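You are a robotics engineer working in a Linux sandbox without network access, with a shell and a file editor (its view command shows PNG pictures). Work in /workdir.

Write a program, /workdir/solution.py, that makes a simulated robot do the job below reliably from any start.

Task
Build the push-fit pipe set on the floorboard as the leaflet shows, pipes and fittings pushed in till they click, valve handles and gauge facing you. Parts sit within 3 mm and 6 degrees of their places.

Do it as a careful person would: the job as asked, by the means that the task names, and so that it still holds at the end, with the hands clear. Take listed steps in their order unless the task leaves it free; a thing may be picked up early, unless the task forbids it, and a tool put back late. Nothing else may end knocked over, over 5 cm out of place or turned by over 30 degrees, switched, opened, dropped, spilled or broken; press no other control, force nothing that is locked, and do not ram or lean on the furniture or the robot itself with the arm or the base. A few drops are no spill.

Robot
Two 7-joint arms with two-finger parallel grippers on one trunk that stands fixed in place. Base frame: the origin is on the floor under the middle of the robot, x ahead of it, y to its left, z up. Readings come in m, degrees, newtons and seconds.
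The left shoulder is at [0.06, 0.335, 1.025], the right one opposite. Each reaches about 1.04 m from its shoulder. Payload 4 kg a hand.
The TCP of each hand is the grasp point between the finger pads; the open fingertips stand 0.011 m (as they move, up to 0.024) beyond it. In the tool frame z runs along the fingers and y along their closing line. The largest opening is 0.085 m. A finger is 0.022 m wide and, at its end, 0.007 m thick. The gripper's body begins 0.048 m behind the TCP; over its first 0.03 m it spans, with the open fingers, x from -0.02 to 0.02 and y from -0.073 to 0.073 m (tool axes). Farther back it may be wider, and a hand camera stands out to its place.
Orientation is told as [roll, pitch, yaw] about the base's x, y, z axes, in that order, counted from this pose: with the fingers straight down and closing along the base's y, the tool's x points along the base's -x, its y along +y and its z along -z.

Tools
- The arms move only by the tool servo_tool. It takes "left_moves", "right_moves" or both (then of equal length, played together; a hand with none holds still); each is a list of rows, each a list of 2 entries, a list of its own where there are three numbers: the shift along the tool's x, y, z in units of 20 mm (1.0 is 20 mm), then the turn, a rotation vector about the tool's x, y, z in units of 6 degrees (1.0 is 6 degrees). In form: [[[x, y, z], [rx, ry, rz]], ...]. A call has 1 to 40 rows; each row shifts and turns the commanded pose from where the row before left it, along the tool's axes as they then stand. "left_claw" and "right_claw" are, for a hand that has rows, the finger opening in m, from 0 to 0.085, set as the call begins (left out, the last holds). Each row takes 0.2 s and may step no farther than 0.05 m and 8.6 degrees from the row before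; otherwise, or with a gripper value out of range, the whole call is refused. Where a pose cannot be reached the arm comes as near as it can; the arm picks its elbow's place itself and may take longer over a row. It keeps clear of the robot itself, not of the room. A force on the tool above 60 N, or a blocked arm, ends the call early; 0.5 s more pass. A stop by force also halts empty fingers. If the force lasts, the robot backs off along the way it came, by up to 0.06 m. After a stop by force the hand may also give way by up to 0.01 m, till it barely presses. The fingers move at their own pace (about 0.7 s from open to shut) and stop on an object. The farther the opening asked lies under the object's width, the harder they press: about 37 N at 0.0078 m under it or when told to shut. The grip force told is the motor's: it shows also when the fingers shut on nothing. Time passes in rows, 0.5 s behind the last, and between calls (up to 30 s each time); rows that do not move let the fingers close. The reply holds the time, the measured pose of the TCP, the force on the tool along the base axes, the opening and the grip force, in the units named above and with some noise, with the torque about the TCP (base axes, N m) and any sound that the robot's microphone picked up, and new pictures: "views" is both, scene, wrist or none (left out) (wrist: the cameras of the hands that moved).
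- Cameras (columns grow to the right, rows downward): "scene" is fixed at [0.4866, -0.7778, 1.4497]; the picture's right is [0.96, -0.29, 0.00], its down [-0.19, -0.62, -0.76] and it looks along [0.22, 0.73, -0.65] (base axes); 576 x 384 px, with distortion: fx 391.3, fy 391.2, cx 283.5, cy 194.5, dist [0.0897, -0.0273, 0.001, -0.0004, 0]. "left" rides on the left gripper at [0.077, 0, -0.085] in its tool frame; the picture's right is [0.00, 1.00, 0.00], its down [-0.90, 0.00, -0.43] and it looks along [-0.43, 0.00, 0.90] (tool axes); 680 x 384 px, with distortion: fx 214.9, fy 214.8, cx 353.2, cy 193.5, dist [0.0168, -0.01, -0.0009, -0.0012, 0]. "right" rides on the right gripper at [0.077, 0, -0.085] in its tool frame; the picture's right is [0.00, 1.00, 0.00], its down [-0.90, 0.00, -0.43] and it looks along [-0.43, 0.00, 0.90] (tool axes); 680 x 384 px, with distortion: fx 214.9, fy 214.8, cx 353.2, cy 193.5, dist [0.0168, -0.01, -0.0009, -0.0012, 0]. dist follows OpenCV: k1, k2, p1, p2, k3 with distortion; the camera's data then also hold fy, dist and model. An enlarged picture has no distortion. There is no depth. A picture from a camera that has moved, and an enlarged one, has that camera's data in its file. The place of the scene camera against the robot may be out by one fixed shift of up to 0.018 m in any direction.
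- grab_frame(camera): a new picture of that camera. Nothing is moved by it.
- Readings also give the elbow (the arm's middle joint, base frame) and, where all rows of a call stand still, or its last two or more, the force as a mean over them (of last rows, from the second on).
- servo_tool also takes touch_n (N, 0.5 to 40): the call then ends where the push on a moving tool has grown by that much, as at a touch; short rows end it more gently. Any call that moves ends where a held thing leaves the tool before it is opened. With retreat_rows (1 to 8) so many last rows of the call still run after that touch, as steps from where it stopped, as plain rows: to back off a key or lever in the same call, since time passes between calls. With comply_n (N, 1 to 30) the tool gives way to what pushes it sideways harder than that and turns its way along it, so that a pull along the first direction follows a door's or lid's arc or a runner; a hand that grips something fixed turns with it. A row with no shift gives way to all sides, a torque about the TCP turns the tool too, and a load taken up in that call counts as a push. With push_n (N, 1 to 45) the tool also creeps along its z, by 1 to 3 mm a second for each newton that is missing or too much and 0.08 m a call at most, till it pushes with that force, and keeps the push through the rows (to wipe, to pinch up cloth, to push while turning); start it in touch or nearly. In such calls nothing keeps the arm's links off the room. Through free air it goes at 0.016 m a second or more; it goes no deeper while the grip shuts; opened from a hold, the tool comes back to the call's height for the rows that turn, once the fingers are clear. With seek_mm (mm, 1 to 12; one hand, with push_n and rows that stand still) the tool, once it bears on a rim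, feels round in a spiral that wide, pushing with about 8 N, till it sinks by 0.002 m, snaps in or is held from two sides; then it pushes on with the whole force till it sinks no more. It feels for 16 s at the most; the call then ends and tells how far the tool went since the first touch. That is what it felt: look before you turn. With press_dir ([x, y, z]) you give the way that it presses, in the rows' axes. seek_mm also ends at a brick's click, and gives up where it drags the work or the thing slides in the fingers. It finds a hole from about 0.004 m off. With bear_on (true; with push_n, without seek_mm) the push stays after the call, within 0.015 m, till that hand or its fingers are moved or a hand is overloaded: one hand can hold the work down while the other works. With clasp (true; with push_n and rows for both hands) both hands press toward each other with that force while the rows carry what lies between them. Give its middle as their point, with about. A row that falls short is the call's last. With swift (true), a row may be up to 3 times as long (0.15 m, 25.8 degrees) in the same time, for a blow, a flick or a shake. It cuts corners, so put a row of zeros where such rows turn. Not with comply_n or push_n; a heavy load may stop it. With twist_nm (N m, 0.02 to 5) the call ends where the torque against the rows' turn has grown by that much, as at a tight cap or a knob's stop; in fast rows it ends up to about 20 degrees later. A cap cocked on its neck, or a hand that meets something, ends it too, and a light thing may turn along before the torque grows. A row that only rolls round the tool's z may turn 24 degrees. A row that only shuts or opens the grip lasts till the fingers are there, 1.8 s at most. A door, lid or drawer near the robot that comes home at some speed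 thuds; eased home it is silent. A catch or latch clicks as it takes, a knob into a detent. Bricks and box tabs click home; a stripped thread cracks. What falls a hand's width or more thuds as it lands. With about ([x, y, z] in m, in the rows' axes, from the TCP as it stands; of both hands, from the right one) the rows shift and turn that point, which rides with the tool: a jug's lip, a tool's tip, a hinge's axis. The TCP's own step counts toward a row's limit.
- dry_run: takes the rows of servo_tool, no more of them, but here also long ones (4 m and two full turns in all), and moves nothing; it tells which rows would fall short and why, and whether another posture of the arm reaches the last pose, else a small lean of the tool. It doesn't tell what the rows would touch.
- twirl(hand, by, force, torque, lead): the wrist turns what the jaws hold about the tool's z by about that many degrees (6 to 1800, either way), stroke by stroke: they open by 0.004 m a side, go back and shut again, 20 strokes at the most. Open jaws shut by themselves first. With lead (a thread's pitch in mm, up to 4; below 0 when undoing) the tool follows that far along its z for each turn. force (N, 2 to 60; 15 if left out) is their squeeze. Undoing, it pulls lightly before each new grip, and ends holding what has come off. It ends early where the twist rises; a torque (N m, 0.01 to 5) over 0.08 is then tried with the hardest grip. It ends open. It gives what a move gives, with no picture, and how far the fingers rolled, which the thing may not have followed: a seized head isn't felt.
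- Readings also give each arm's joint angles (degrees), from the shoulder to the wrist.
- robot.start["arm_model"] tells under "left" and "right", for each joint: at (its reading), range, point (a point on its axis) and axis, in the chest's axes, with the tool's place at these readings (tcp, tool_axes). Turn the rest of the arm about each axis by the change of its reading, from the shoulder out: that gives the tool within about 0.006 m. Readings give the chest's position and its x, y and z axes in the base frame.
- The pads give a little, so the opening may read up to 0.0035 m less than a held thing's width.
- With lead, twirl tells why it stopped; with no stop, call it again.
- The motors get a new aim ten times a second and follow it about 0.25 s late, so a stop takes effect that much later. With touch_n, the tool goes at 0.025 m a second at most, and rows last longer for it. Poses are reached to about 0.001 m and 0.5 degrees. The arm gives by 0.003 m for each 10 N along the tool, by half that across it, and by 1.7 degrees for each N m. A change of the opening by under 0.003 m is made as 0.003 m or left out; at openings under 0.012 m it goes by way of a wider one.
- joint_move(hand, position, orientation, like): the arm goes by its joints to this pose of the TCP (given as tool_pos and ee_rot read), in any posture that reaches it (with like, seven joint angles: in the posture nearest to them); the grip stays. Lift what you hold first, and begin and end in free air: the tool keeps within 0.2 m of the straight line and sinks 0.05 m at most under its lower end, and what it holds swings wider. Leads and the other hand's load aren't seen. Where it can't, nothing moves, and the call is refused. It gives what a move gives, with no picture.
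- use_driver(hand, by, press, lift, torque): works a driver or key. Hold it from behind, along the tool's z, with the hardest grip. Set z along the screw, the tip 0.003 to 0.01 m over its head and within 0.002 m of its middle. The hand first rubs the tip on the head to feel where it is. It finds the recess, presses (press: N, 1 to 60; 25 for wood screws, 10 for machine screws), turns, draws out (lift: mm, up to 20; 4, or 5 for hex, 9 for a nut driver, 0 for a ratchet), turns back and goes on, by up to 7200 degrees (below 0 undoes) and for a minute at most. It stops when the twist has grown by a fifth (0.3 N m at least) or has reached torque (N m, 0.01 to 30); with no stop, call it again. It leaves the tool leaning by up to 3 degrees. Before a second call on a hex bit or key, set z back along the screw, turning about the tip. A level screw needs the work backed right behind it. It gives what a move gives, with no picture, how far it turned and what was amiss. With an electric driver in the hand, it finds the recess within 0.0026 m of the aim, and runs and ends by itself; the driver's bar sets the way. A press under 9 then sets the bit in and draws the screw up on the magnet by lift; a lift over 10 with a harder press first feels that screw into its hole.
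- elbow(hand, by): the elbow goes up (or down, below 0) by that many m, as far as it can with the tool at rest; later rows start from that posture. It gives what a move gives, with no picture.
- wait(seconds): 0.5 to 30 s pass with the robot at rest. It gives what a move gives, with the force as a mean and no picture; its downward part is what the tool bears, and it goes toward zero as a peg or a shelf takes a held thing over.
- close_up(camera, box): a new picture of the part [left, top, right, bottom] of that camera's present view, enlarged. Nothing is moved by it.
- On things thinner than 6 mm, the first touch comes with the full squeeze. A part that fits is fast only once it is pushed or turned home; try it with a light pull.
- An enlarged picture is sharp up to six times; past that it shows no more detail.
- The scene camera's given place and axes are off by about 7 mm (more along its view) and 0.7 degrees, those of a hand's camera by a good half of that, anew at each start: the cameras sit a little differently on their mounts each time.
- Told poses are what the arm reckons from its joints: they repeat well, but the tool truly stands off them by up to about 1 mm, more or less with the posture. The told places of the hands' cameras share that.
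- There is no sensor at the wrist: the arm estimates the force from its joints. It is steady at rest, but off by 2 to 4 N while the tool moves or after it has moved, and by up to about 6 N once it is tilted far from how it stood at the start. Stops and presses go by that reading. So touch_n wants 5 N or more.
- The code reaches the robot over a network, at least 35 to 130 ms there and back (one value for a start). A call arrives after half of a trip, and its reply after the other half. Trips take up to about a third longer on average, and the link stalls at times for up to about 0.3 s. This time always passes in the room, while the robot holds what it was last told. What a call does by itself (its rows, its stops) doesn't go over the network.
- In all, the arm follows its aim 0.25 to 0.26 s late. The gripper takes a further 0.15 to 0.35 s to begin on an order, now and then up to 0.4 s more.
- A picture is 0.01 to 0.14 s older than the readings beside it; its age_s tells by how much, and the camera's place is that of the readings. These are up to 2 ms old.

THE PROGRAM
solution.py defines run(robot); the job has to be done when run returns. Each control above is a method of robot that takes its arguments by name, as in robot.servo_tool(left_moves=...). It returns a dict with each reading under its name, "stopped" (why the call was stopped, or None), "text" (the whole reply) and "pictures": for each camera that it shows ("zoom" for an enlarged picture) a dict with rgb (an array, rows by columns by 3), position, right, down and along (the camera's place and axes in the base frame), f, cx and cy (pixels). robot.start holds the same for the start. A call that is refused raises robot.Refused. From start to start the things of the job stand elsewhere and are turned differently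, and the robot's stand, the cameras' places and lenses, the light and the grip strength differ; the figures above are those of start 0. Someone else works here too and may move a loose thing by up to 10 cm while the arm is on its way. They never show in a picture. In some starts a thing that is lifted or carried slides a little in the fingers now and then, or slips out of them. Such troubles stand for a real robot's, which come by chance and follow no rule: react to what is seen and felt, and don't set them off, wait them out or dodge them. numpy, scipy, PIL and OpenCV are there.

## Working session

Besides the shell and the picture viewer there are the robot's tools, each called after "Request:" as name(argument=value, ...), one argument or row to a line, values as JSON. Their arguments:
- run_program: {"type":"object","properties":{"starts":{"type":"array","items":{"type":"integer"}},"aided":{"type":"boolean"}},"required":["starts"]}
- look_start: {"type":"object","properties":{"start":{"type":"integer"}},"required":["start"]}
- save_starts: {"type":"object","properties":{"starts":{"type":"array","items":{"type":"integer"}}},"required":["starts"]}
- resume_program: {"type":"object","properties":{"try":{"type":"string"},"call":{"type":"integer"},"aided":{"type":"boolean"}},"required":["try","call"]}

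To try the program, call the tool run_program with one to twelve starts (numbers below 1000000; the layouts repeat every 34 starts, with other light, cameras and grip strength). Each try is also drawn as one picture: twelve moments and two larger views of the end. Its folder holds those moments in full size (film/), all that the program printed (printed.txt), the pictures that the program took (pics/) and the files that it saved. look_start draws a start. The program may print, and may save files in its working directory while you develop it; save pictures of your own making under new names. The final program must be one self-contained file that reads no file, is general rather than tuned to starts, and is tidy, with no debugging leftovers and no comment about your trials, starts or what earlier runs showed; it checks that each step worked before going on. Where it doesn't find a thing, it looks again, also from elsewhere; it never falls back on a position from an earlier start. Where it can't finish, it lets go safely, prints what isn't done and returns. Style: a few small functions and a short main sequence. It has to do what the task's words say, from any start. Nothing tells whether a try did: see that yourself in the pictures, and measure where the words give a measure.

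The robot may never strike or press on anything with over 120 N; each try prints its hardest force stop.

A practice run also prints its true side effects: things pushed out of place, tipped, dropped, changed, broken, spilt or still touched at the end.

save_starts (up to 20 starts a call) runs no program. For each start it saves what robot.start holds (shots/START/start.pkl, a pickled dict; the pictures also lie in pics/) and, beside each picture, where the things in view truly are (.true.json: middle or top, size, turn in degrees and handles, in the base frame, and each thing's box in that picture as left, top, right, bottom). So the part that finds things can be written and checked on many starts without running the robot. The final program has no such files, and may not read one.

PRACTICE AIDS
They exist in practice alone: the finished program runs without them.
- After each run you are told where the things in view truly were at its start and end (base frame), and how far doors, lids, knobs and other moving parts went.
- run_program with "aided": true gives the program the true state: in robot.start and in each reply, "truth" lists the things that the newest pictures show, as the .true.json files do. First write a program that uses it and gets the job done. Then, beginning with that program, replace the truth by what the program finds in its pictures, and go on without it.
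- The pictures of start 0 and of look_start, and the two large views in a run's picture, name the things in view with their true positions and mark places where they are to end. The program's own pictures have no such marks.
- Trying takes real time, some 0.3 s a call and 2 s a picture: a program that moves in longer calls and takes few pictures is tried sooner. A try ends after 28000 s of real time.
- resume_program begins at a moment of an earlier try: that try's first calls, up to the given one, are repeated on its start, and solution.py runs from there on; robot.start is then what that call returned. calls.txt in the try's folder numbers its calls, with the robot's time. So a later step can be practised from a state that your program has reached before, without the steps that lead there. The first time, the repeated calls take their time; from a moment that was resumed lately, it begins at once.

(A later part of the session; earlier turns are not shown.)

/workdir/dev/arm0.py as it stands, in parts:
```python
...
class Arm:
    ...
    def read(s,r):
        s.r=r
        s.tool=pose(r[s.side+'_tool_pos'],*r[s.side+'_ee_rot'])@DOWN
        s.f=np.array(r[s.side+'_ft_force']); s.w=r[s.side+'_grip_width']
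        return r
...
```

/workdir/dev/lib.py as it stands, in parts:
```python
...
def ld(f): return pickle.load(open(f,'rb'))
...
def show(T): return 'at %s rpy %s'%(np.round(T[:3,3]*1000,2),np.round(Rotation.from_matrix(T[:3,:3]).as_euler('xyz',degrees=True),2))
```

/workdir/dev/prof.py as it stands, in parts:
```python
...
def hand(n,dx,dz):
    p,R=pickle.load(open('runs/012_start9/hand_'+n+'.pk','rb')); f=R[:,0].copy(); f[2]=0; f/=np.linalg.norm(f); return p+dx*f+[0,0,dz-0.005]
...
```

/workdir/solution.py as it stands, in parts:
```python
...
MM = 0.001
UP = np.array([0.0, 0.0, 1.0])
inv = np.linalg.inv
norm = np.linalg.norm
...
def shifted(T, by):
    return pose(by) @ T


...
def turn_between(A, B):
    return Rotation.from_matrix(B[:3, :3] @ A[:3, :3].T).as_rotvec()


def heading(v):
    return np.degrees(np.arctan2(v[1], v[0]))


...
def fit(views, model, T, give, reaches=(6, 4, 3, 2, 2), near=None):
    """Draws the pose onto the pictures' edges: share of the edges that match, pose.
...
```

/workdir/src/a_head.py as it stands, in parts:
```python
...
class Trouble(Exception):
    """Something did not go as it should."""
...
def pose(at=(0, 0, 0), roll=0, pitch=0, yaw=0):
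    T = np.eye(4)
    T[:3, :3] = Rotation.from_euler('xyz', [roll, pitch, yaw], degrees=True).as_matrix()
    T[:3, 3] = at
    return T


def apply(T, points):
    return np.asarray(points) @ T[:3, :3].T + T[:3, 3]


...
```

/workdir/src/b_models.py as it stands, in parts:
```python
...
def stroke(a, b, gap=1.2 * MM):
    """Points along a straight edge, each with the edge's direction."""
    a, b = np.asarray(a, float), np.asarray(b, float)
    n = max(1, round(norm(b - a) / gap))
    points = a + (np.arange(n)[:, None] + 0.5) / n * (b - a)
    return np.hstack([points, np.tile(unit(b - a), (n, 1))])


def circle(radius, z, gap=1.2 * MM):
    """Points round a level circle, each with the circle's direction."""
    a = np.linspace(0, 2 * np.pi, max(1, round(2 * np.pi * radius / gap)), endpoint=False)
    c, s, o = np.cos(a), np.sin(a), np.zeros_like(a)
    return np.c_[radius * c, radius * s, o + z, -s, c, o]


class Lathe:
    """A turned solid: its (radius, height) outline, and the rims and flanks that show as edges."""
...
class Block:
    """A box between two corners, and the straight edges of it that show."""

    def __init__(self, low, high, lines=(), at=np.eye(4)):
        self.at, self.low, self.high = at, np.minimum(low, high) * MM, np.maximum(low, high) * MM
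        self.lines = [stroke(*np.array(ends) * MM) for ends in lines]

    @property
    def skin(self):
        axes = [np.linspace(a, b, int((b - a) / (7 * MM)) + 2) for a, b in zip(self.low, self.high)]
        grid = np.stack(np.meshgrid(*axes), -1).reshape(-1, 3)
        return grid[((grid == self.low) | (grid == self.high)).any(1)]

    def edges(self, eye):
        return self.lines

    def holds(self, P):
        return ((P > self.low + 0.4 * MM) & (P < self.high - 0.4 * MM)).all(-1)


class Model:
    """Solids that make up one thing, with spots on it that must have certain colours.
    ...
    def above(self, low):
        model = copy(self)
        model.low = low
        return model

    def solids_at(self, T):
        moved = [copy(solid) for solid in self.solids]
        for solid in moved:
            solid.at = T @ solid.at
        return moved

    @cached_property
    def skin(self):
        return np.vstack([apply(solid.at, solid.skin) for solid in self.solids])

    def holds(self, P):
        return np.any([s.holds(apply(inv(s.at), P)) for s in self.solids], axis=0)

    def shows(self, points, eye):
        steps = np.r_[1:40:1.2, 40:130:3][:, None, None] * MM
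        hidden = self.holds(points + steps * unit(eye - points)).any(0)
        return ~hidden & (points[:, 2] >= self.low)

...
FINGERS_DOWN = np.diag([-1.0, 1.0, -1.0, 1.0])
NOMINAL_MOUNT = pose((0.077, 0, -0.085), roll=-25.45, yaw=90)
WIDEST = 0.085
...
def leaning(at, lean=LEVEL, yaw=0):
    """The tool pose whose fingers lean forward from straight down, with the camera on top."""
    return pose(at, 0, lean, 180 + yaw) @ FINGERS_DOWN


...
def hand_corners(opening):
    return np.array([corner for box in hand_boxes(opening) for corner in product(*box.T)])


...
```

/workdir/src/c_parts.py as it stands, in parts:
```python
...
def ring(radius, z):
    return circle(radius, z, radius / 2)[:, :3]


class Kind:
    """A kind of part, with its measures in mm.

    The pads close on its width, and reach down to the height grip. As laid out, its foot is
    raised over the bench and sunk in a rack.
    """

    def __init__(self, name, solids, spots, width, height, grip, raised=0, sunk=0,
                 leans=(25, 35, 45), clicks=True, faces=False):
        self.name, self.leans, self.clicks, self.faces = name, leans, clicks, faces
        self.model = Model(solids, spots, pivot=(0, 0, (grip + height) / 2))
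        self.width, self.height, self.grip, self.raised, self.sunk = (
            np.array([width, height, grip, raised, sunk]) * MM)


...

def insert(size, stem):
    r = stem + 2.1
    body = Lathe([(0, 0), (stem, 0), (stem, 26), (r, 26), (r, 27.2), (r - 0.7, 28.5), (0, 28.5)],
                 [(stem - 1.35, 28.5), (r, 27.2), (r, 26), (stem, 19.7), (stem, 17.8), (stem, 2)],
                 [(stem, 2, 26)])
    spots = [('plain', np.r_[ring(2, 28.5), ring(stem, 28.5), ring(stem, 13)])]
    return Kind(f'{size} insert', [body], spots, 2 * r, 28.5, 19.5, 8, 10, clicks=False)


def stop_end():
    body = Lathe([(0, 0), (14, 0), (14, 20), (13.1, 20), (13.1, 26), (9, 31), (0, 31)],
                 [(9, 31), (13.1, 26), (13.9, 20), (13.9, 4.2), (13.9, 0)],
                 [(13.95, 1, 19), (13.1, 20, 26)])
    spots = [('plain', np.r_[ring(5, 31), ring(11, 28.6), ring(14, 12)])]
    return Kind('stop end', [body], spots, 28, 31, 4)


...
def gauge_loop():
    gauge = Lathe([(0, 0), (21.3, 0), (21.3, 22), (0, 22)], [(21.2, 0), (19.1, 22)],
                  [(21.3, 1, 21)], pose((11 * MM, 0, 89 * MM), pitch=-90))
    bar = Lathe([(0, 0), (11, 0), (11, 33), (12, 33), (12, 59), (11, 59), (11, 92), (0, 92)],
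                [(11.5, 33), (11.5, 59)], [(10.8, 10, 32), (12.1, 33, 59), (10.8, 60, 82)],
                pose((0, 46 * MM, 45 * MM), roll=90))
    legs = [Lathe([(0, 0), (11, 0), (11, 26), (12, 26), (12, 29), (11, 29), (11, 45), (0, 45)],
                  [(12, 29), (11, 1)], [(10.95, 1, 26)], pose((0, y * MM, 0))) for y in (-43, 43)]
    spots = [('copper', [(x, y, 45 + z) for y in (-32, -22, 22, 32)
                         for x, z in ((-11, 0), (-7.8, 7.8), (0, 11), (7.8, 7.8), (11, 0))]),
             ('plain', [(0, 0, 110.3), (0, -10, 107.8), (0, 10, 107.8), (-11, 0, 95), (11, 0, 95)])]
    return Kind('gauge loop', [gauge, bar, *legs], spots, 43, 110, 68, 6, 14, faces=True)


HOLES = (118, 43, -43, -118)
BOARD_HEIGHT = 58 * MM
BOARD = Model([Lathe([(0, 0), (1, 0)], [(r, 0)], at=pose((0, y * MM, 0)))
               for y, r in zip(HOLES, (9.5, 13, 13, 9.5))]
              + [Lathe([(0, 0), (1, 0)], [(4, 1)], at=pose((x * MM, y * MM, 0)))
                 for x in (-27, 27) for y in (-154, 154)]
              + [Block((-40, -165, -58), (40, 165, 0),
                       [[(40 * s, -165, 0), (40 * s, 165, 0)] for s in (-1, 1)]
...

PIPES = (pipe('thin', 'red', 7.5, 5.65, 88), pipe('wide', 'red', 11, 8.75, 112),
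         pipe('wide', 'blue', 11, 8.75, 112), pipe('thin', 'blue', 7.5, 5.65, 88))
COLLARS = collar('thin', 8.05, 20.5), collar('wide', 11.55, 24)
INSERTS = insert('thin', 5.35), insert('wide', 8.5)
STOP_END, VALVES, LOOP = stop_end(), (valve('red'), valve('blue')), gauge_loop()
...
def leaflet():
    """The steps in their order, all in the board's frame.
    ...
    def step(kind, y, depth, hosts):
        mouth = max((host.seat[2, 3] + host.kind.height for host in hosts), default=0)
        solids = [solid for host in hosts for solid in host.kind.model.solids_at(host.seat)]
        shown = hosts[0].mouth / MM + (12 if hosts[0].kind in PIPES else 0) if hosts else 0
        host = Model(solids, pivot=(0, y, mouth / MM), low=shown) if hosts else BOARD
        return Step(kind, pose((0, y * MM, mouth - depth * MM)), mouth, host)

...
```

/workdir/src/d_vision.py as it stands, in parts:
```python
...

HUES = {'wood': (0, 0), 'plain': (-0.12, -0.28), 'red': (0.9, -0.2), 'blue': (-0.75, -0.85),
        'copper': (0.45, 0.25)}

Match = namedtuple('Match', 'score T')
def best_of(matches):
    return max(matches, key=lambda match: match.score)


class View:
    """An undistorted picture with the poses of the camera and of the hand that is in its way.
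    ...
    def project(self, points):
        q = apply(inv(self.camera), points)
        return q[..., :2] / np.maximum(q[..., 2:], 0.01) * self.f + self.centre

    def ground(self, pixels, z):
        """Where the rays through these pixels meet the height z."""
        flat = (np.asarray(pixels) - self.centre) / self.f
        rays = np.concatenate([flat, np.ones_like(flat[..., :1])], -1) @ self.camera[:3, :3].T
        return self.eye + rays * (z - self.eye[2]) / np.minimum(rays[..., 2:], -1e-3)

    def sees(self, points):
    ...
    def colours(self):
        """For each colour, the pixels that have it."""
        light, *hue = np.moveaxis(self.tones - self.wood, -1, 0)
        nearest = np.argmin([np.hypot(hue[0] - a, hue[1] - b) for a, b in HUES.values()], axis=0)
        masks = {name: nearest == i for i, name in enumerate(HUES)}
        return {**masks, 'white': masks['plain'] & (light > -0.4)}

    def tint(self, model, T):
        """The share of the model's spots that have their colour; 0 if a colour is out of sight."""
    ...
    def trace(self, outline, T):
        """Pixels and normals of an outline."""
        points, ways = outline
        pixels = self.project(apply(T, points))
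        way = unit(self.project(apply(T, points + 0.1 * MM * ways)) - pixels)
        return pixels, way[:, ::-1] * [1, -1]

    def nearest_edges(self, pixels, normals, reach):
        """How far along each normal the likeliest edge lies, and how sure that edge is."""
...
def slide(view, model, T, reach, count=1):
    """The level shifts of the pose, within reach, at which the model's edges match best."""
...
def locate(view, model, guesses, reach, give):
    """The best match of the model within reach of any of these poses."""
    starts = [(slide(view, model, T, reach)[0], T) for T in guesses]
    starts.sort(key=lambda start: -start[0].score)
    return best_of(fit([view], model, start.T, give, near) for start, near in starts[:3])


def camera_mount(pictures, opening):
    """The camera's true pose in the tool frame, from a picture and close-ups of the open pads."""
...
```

```bash
cd /workdir && cat > dev/t3.py <<'E'
exec(open('/workdir/dev/lib.py').read())
for st in (2,7):
    d=f'/workdir/runs/016_start{st}/'; M=ld(d+'left_mount.pk')
    for n,k,c in (('tins',INSERTS[0],(0.642,0.267)),('wins',INSERTS[1],(0.698,0.267))):
        vs=[]
        for i in range(5):
            p,tool,w,_=ld(d+f'{n}_{i}.pkl'); vs.append(View(p,tool@M,tool,w))
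        T=pose((*c,0.748)); T=fit(vs[1:],k.model.above(10),T,(5,5,5,.1,.1,.1)).T
        print(st,n,show(T))
        for i in (0,1):
          T1=fit([vs[i]],k.model.above(10),T,(5,5,.001,.01,.01,.01)).T
          out=[]
          for rim in k.model.solids[0].rims[:5]:
            seen=k.model.shows(rim[:,:3],apply(inv(T1),vs[i].eye))
            if seen.sum()<5: continue
            px,nn=vs[i].trace((rim[seen,:3],rim[seen,3:]),T1); o,s=vs[i].nearest_edges(px,nn,4)
            ctr=vs[i].project(apply(T1,[0,0,rim[0,2]])); sg=np.sign(((px-ctr)*nn).sum(1))
            mmpx=norm(apply(T1,[0,0,0.028])-vs[i].eye)/vs[i].f*1000
            out.append('r%.2f z%.1f: %+.2f (%.2f)'%(rim[0,0]*1000,rim[0,2]*1000,np.median(o*sg)*mmpx,s.mean()))
          print('   ',i,'%.3f mm/px'%mmpx,out)
E
python3 dev/t3.py
```

```text
2 tins at [642. 267. 748.] rpy [0. 0. 0.]
    0 0.150 mm/px ['r4.00 z28.5: -0.01 (1.00)', 'r7.45 z27.2: -0.22 (0.98)', 'r7.45 z26.0: -0.16 (0.98)']
    1 0.164 mm/px ['r4.00 z28.5: +0.01 (1.00)', 'r7.45 z27.2: -0.12 (0.94)', 'r7.45 z26.0: -0.03 (0.99)', 'r5.35 z19.7: +0.37 (0.78)', 'r5.35 z17.8: -0.12 (0.89)']
2 wins at [698. 267. 748.] rpy [0. 0. 0.]
    0 0.150 mm/px ['r7.15 z28.5: -0.01 (1.00)', 'r10.60 z27.2: +0.11 (0.98)', 'r10.60 z26.0: +0.06 (0.98)']
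    1 0.164 mm/px ['r7.15 z28.5: -0.01 (1.00)', 'r10.60 z27.2: +0.14 (0.92)', 'r10.60 z26.0: +0.28 (0.98)', 'r8.50 z19.7: +0.52 (0.77)', 'r8.50 z17.8: +0.00 (0.91)']
7 tins at [642. 267. 748.] rpy [0. 0. 0.]
    0 0.144 mm/px ['r4.00 z28.5: +0.03 (1.00)', 'r7.45 z27.2: -0.19 (0.99)', 'r7.45 z26.0: -0.14 (0.99)']
    1 0.160 mm/px ['r4.00 z28.5: +0.02 (1.00)', 'r7.45 z27.2: -0.13 (0.99)', 'r7.45 z26.0: -0.06 (0.99)', 'r5.35 z19.7: -0.02 (0.90)', 'r5.35 z17.8: +0.09 (0.99)']
7 wins at [698. 267. 748.] rpy [0. 0. 0.]
    0 0.145 mm/px ['r7.15 z28.5: -0.01 (1.00)', 'r10.60 z27.2: +0.17 (0.99)', 'r10.60 z26.0: +0.24 (0.99)']
    1 0.160 mm/px ['r7.15 z28.5: -0.02 (1.00)', 'r10.60 z27.2: +0.18 (0.99)', 'r10.60 z26.0: +0.27 (0.99)', 'r8.50 z19.7: +0.29 (0.88)', 'r8.50 z17.8: -0.17 (0.95)']
```

```bash
cd /workdir && python3 - <<'E'
s=open('src/c_parts.py').read()
s=s.replace("""def insert(size, stem):
    r = stem + 2.1
""","""def insert(size, stem, r):
""").replace("insert('thin', 5.35), insert('wide', 8.5)","insert('thin', 5.35, 7.3), insert('wide', 8.5, 10.8)")
s=s.replace("spots = [('plain', np.r_[ring(2, 28.5), ring(stem, 28.5), ring(stem, 13)])]","spots = [('white', np.r_[ring(stem + 0.3, 28.5), ring(stem, 13)])]")
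s=s.replace("spots = [('plain', np.r_[ring(5, 31), ring(11, 28.6), ring(14, 12)])]","spots = [('white', np.r_[ring(5, 31), ring(11, 28.6), ring(14, 12)])]")
s=s.replace("""             ('plain', [(0, 0, 110.3), (0, -10, 107.8), (0, 10, 107.8), (-11, 0, 95), (11, 0, 95)])]""",
"""             ('white', apply(dial, ring(11, 22) * MM) / MM)]""")
s=s.replace("""    gauge = Lathe([(0, 0), (21.3, 0), (21.3, 22), (0, 22)], [(21.2, 0), (19.1, 22)],
                  [(21.3, 1, 21)], pose((11 * MM, 0, 89 * MM), pitch=-90))
""","""    dial = pose((11 * MM, 0, 89 * MM), pitch=-90)
    gauge = Lathe([(0, 0), (21.3, 0), (21.3, 22), (0, 22)], [(21.2, 0), (19.1, 22)],
                  [(21.3, 1, 21)], dial)
""")
s=s.replace("""    The pads close on its width, and reach down to the height grip. As laid out, its foot is
    raised over the bench and sunk in a rack.
    \"\"\"

    def __init__(self, name, solids, spots, width, height, grip, raised=0, sunk=0,
""","""    The pads close on its width, and reach down to the height grip. As laid out, its foot is
    raised over the bench and sunk in a rack. It is let go when it has drop left to fall.
    \"\"\"

    def __init__(self, name, solids, spots, width, height, grip, raised=0, sunk=0, drop=0,
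""").replace("""        self.width, self.height, self.grip, self.raised, self.sunk = (
            np.array([width, height, grip, raised, sunk]) * MM)""","""        self.width, self.height, self.grip, self.raised, self.sunk, self.drop = (
            np.array([width, height, grip, raised, sunk, drop]) * MM)""").replace("19.5, 8, 10, clicks=False)","19.5, 8, 10, 7.5, clicks=False)")
open('src/c_parts.py','w').write(s)
s=open('src/d_vision.py').read()
s=s.replace("""HUES = {'wood': (0, 0), 'plain': (-0.12, -0.28), 'red': (0.9, -0.2), 'blue': (-0.75, -0.85),
        'copper': (0.45, 0.25)}""","""HUES = {'wood': (0, 0), 'plain': (-0.11, -0.22), 'red': (0.65, -0.16), 'blue': (-0.48, -0.66),
        'copper': (0.27, 0.09)}""")
s=s.replace("""    @cached_property
    def slopes(self):""","""    def patches(self, colour, z, gap):
        \"\"\"Middle and heading of each patch of the colour, taken to be at the height z.\"\"\"
        scale = self.f / (self.eye[2] - z)
        mask = cv2.medianBlur(self.colours[colour].astype(np.uint8), 3)
        joined = cv2.dilate(mask, np.ones((int(gap * scale) + 1,) * 2, np.uint8))
        labels = cv2.connectedComponents(joined)[1] * mask
        areas = np.bincount(labels.ravel())[1:] / scale ** 2
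        for label in np.flatnonzero((areas > 100 * MM ** 2) & (areas < 6000 * MM ** 2)) + 1:
            points = self.ground(np.argwhere(labels == label)[:, ::-1], z)
            yield points.mean(0), heading(np.linalg.eigh(np.cov(points.T))[1][:, -1])

    @cached_property
    def slopes(self):""")
open('src/d_vision.py','w').write(s)
s=open('src/b_models.py').read()
s=s.replace("np.r_[1:40:1.2, 40:130:3]","np.r_[1:40:1.2, 40:200:4]")
open('src/b_models.py','w').write(s)
E
cat > src/e_arm.py <<'E'


# ---------------------------------------------------------------- an arm

STILL = [[0, 0, 0], [0, 0, 0]]
REACH = 0.70  # from the shoulder to the wrist

Thing = namedtuple('Thing', 'kind T score')


def rows_between(A, B, step):
    """The rows that take the tool straight from one pose to another."""
    shift, turn = B[:3, 3] - A[:3, 3], A[:3, :3].T @ turn_between(A, B)
    n = int(max(1, np.ceil(norm(shift) / step), np.ceil(np.degrees(norm(turn)) / 7)))
    axes = [A[:3, :3] @ Rotation.from_rotvec(turn * i / n).as_matrix() for i in range(n)]
    return [[(R.T @ shift / n / 0.02).tolist(), (np.degrees(turn) / n / 6).tolist()] for R in axes]


class Arm:
    """One arm with its hand and camera; held is the thing in the hand, in the tool frame."""

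    def __init__(self, robot, side):
        start = robot.start
        self.robot, self.side, self.outward = robot, side, 1 if side == 'left' else -1
        self.shoulder = (np.array(start['arm_model'][side]['point'][1]) @ start['chest axes']
                         + start['chest position'])
        self.lens, self.mount, self.wood, self.held = start['pictures'][side], NOMINAL_MOUNT, None, None
        self.read(start)

    def read(self, reply):
        self.tool = pose(reply[f'{self.side}_tool_pos'], *reply[f'{self.side}_ee_rot']) @ FINGERS_DOWN
        self.opening, self.joints = reply[f'{self.side}_grip_width'], reply[f'{self.side}_joint angles']
        self.stopped, self.clicks = reply['stopped'], reply['text'].count('snap')

    @property
    def part(self):
        """The pose of the held part in the base frame."""
        return self.tool @ self.held.T

    def stretch(self, tool):
        return norm(apply(tool, (0, 0, -0.31)) - self.shoulder)

    def servo(self, rows, claw=None, **how):
        if claw is not None:
            how[f'{self.side}_claw'] = float(np.clip(claw, 0, WIDEST))
        self.read(self.robot.servo_tool(**{f'{self.side}_moves': rows}, **how))
        if self.held and self.opening < self.held.kind.width - 6 * MM:
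            lost, self.held = self.held, None
            raise Trouble(f'the {lost.kind.name} slipped out of the fingers')

    def move(self, goal, step=0.035, **how):
        """Goes straight to the pose, through free air."""
        rows = rows_between(self.tool, goal, step) + [STILL] * 2
        for i in range(0, len(rows), 40):
            self.servo(rows[i:i + 40], **how)
            if self.stopped:
                raise Trouble(f'the {self.side} arm was stopped: {self.stopped}')
        if norm(self.tool[:3, 3] - goal[:3, 3]) > 0.01 or norm(turn_between(self.tool, goal)) > 0.1:
            raise Trouble(f'the {self.side} arm does not reach {np.round(goal[:3, 3], 2)}')

    def rise(self, by, step=0.02):
        self.move(shifted(self.tool, UP * by), step)

    def feel(self, goal, force=8):
        """Goes slowly towards the pose till it touches something: how far it stays short."""
        self.servo(rows_between(self.tool, goal, 0.005)[:40], touch_n=force)
        return norm(self.tool[:3, 3] - goal[:3, 3])

    def press(self, force, rows=10):
        """Presses straight down, giving way sideways."""
        self.servo([STILL] * rows, push_n=force, comply_n=min(3, force + 1),
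                   press_dir=(-self.tool[2, :3]).tolist())

    def set_fingers(self, opening):
        self.held = None
        self.servo([STILL], claw=opening)

    def picture(self, point, size):
        """An enlarged picture round the point that is so many m high."""
        q = apply(inv(self.tool @ self.mount), point)
        full, f = np.array(self.lens['rgb'].shape[1::-1]), self.lens['f']
        half = full / 2 * np.clip(f * size / q[2] / full[1], 1 / 6, 1)
        middle = np.clip(q[:2] / q[2] * f + (self.lens['cx'], self.lens['cy']), half, full - half)
        box = np.round(np.r_[middle - half, middle + half]).astype(int).tolist()
        return self.robot.close_up(camera=self.side, box=box)['pictures']['zoom']

    def look(self, point, size):
        return View(self.picture(point, size), self.tool @ self.mount, self.tool, self.opening, self.wood)

    def wake(self):
        """Brings the camera on top, over the bench, and finds how it sits on the hand."""
        goal = leaning((0.6, 0.3 * self.outward, max(self.tool[2, 3], 1.0)))
        roll = heading(self.tool[:3, :3].T @ goal[:3, 0])
        roll = (roll + self.joints[-1] + 180) % 360 - 180 - self.joints[-1]
        self.servo([[[0, 0, 0], [0, 0, roll / 6 / 16]]] * 16, claw=WIDEST)
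        for back in (0, 0.03, -0.03):
            self.move(shifted(goal, (-back, 0, 0)))
            pictures = [self.picture(apply(self.tool, (0, y, -0.006)), size)
                        for y, size in ((0, 1), (-0.04, 0.046), (0.04, 0.046))]
            score, mount = camera_mount(pictures, self.opening)
            if score > 0.5:
                self.mount = mount
                return
        raise Trouble(f'the {self.side} camera does not show its own fingers')
E
cat > src/f_bench.py <<'E'


# ---------------------------------------------------------------- the bench

OVERHEAD = 0.33  # the camera's height over the bench when it looks for parts
STANDING = (20, 20, 1.5, 1, 1, 10)


def find_board(arms):
    """The pose of the board's top, from the whole pictures of both hands."""
    for shift in ((0, 0, 0), (0.03, 0, 0.06), (-0.05, 0, -0.03)):
        views = []
        for arm in arms:
            arm.move(shifted(arm.tool, shift))
            views.append(arm.look(apply(arm.tool @ arm.mount, UP), 9))
        x, y, height = views[0].eye
        starts = [slide(views[0], BOARD, pose((x + 0.1, y, height / 1.1 ** 0 - depth), yaw=yaw), 1)[0]
                  for depth in np.geomspace(0.22, 0.48, 24) for yaw in range(-12, 13, 3)]
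        starts.sort(key=lambda start: -start.score)
        score, T = best_of(fit(views, BOARD, start.T, (20, 20, 20, 0.01, 0.01, 5)) for start in starts[:4])
        if score > 0.4:
            return T
    raise Trouble('the floorboard is not in sight')


def standing_guesses(view, kind, foot):
    """Poses at which a part of this kind may stand upright in the view."""
    if kind is LOOP:
        return [pose((*middle[:2], foot), yaw=way + side)
                for middle, way in view.patches('copper', foot + 0.045, 0.03) for side in (-90, 90)]
    lid = kind.model.above(kind.height - 5.5 * MM)
    under = pose(view.ground(view.size / 2, foot + kind.height) - UP * kind.height)
    guesses = [T for score, T in slide(view, lid, under, 1, count=8) if score > 0.3]
    if kind.faces:
        guesses = [best_of(Match(view.tint(kind.model, T @ pose(yaw=yaw)), T @ pose(yaw=yaw))
                           for yaw in range(0, 360, 12)).T for T in guesses]
    return guesses


def overlap(a, b):
    middles = [apply(thing.T, (0, 0, thing.kind.height / 2)) for thing in (a, b)]
    return norm((middles[0] - middles[1])[:2]) < 0.4 * (a.kind.width + b.kind.width)


class Bench:
    """What is known of the board, of the parts built on it and of the loose parts."""

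    def __init__(self, arms, steps):
        self.arms, self.steps, self.done = arms, steps, []
        self.board, self.loose, self.racks = find_board(arms), [], []
        views = self.tour()
        self.board = fit(views, BOARD, self.board, (5, 5, 5, 0.01, 0.01, 1)).T
        for view in views:
            self.notice(view)
        self.racks = [self.rack(kinds) for kinds in (PIPES, INSERTS, (LOOP,))]

    @property
    def top(self):
        return self.board[2, 3] - BOARD_HEIGHT

    @property
    def wanted(self):
        return [step.kind for step in self.steps[len(self.done):]]

    @property
    def build(self):
        """The board with the parts on it, as one model in the base frame."""
        parts = [solid for step in self.done for solid in step.kind.model.solids_at(self.board @ step.seat)]
        return Model(BOARD.solids_at(self.board) + parts)

    def rack(self, kinds):
        """Points on a box that encloses the rack of these kinds."""
        things = [thing for thing in self.loose if thing.kind in kinds]
        points = [apply(thing.T, thing.kind.model.skin) / MM
                  for thing in things[:sum(kind in kinds for kind in self.wanted)]]
        if not points:
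            return np.empty((0, 3))
        low, high = np.vstack(points).min(0) - 14, np.vstack(points).max(0) + 14
        low[2], high[2] = self.top / MM, (self.top + kinds[0].raised + kinds[0].sunk) / MM
        return Block(low, high).skin

    def obstacles(self):
        loose = [apply(thing.T, thing.kind.model.skin) for thing in self.loose]
        return np.vstack([self.build.skin, *self.racks, *loose])

    def travel(self, arm, goal, **how):
        """Takes the hand up, across over all that is in between, and down to the pose."""
        for other in self.arms:
            if other is not arm:
                self.park(other)
        self.hop(arm, goal, **how)

    def hop(self, arm, goal, **how):
        load = hand_corners(arm.opening)
        if arm.held:
            load = np.vstack([load, apply(arm.held.T, arm.held.kind.model.skin)])
        hangs = -min((load @ T[2, :3]).min() for T in (arm.tool, goal))
        points, start = self.obstacles(), arm.tool[:3, 3]
        path = np.linspace(start, goal[:3, 3], 20)
        near = (norm(points[:, None, :2] - path[:, :2], axis=2) < 0.12).any(1)
        height = max(points[near, 2].max(initial=self.top) + hangs + 0.02, goal[2, 3])
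        if height > start[2] + 0.003:
            arm.rise(height - start[2])
        arm.move(shifted(goal, UP * (height - goal[2, 3])), **how)
        if height > goal[2, 3] + MM:
            arm.move(goal)

    def park(self, arm):
        goal = leaning((0.45, 0.5 * arm.outward, self.top + 0.33))
        if norm(arm.tool[:3, 3] - goal[:3, 3]) > 0.02:
            self.hop(arm, goal)

    def overlook(self, arm, x, y):
        """A view of the bench from straight above this place, reaching forward from it."""
        tool = leaning((0, 0, 0))
        self.travel(arm, shifted(tool, (x, y, self.top + OVERHEAD) - apply(tool, arm.mount[:3, 3])),
                    claw=WIDEST)
        view = arm.look((x + 0.08, y, self.top), 0.3)
        arm.wood = view.wood
        return view

    def tour(self, offset=(0, 0)):
        """Views of the whole bench on both sides of the board."""
        x, y = self.board[:2, 3] + offset
        return [self.overlook(arm, x + dx, y + dy * arm.outward) for arm in self.arms
                for dx, dy in ((-0.14, 0.42), (0.02, 0.42), (0.02, 0.2), (-0.14, 0.2))]

    def find(self, view, kind):
        """The loose parts of this kind that stand in the view."""
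        model, build = kind.model.above(kind.sunk), self.build
        for guess in standing_guesses(view, kind, self.top + kind.raised):
            crown = apply(guess, ring(kind.width / 2, kind.height))
            if view.tint(model, guess) > 0.2 and build.shows(crown, view.eye).mean() > 0.7:
                score, T = locate(view, model, [guess], 0.012 if kind is LOOP else 0.004, STANDING)
                yield Thing(kind, T, score * min(1, view.tint(model, T) / 0.7))

    def notice(self, view):
        """Brings the list of loose parts, the surest first, up to date with the view."""
        things = [thing for kind in dict.fromkeys(self.wanted) for thing in self.find(view, kind)]
        for thing in self.loose:
            in_sight = view.sees(apply(thing.T, [(0, 0, 0), UP * thing.kind.height])).all()
            things.append(thing._replace(score=thing.score * (0.85 if in_sight else 1)))
        self.loose = []
        for thing in sorted(things, key=lambda thing: -thing.score):
            if thing.score > 0.4 and not any(overlap(thing, other) for other in self.loose):
                self.loose.append(thing)
E
sed -i 's|height / 1.1 \*\* 0 - depth|height - depth|' src/f_bench.py
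cat > dev/hook.py <<'E'


# ================================================================ development hook
import pickle as _pk, time as _tm
np.set_printoptions(precision=3, suppress=True, linewidth=170)
class _Rec:
    def __init__(s, robot):
        s._r, s.start, s.Refused, s.n = robot, robot.start, robot.Refused, 0
        s.f = open('rec.pk', 'wb'); s.put('start', {}, robot.start)
    def put(s, name, k, r):
        r = dict(r)
        r['pictures'] = {c: {**p, 'rgb': cv2.imencode('.png', p['rgb'])[1]} for c, p in r.get('pictures', {}).items()}
        _pk.dump((name, k, r), s.f); s.f.flush()
    def __getattr__(s, name):
        def call(**k):
            r = getattr(s._r, name)(**k); s.n += 1; s.put(name, k, r); s.last = r
            return r
        return call
_run = run
def run(robot):
    global ROBOT
    ROBOT = _Rec(robot); t0 = _tm.process_time()
    try: _run(ROBOT)
    finally: print('cpu %.0f s, calls %d' % (_tm.process_time() - t0, ROBOT.n))
E
cat > dev/s1.py <<'E'
def run(robot):
    arms = [Arm(robot, side) for side in ('left', 'right')]
    for arm in arms: arm.wake()
    bench = Bench(arms, leaflet())
    print(np.round(bench.board[:3,3]*1000,1), len(bench.loose))
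E
cat src/*.py dev/s1.py dev/hook.py > solution.py; python3 -c "exec(open('dev/lib.py').read())
print(len(leaflet()))"
```

```text
17
```

```bash
cd /workdir && cat > dev/t4.py <<'E'
exec(open('/workdir/dev/lib.py').read())
class A:
    def __init__(s,d,side): s.p,s.tool,s.w,_=ld(d+side+'_wide.pkl'); s.mount=ld(d+side+'_mount.pk')
    def move(s,*a): pass
    def look(s,*a): return View(s.p,s.tool@s.mount,s.tool,s.w)
for st in (2,7):
    d=f'/workdir/runs/016_start{st}/'; t0=time.time()
    arms=[A(d,'left'),A(d,'right')]
    T=find_board(arms); print(show(T),time.time()-t0, fit([a.look() for a in arms],BOARD,T,(1,1,1,1,1,1)).score)
E
python3 dev/t4.py
```

```text
at [705.44 -29.71 797.72] rpy [-0.    0.    0.05] 14.43618130683899 0.9685514119598329
at [705.67 -30.23 798.21] rpy [-0.   -0.   -0.01] 14.400788307189941 0.9617451697100138
```

```bash
cd /workdir && python3 - <<'E'
s=open('src/b_models.py').read()
s=s.replace('''    """A box between two corners, and the straight edges of it that show."""

    def __init__(self, low, high, lines=(), at=np.eye(4)):
        self.at, self.low, self.high = at, np.minimum(low, high) * MM, np.maximum(low, high) * MM
        self.lines = [stroke(*np.array(ends) * MM) for ends in lines]
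''','''    """A box between two corners, with the lines and the level rings (x, y, z, radius) that show."""

    def __init__(self, low, high, lines=(), rings=()):
        self.at, self.low, self.high = np.eye(4), np.array(low) * MM, np.array(high) * MM
        self.lines = [stroke(*np.array(ends) * MM) for ends in lines]
        self.lines += [circle(r, z) + (x, y, 0, 0, 0, 0) for x, y, z, r in np.reshape(rings, (-1, 4)) * MM]
''')
open('src/b_models.py','w').write(s)
s=open('src/c_parts.py').read()
i=s.index('BOARD = Model('); j=s.index('PIPES = (')
s=s[:i]+'''BOARD = Model([Block((-48, -168, -58), (48, 168, -12)),
               Block((-40, -165, -58), (40, 165, 0),
                     [[(40 * s, -165, 0), (40 * s, 165, 0)] for s in (-1, 1)]
                     + [[(-40, 165 * s, 0), (40, 165 * s, 0)] for s in (-1, 1)],
                     [(0, y, 0, r) for y, r in zip(HOLES, (9.5, 13, 13, 9.5))]
                     + [(x, y, 1, 4) for x in (-27, 27) for y in (-154, 154)])])

'''+s[j:]
open('src/c_parts.py','w').write(s)
E
python3 dev/t4.py; cat src/*.py dev/s1.py dev/hook.py > solution.py
```

```text
at [705.45 -29.71 797.69] rpy [-0.    0.    0.06] 10.614344596862793 0.9726689214468517
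at [705.66 -30.22 798.2 ] rpy [-0.   -0.    0.01] 10.617155075073242 0.9657426127716437
```

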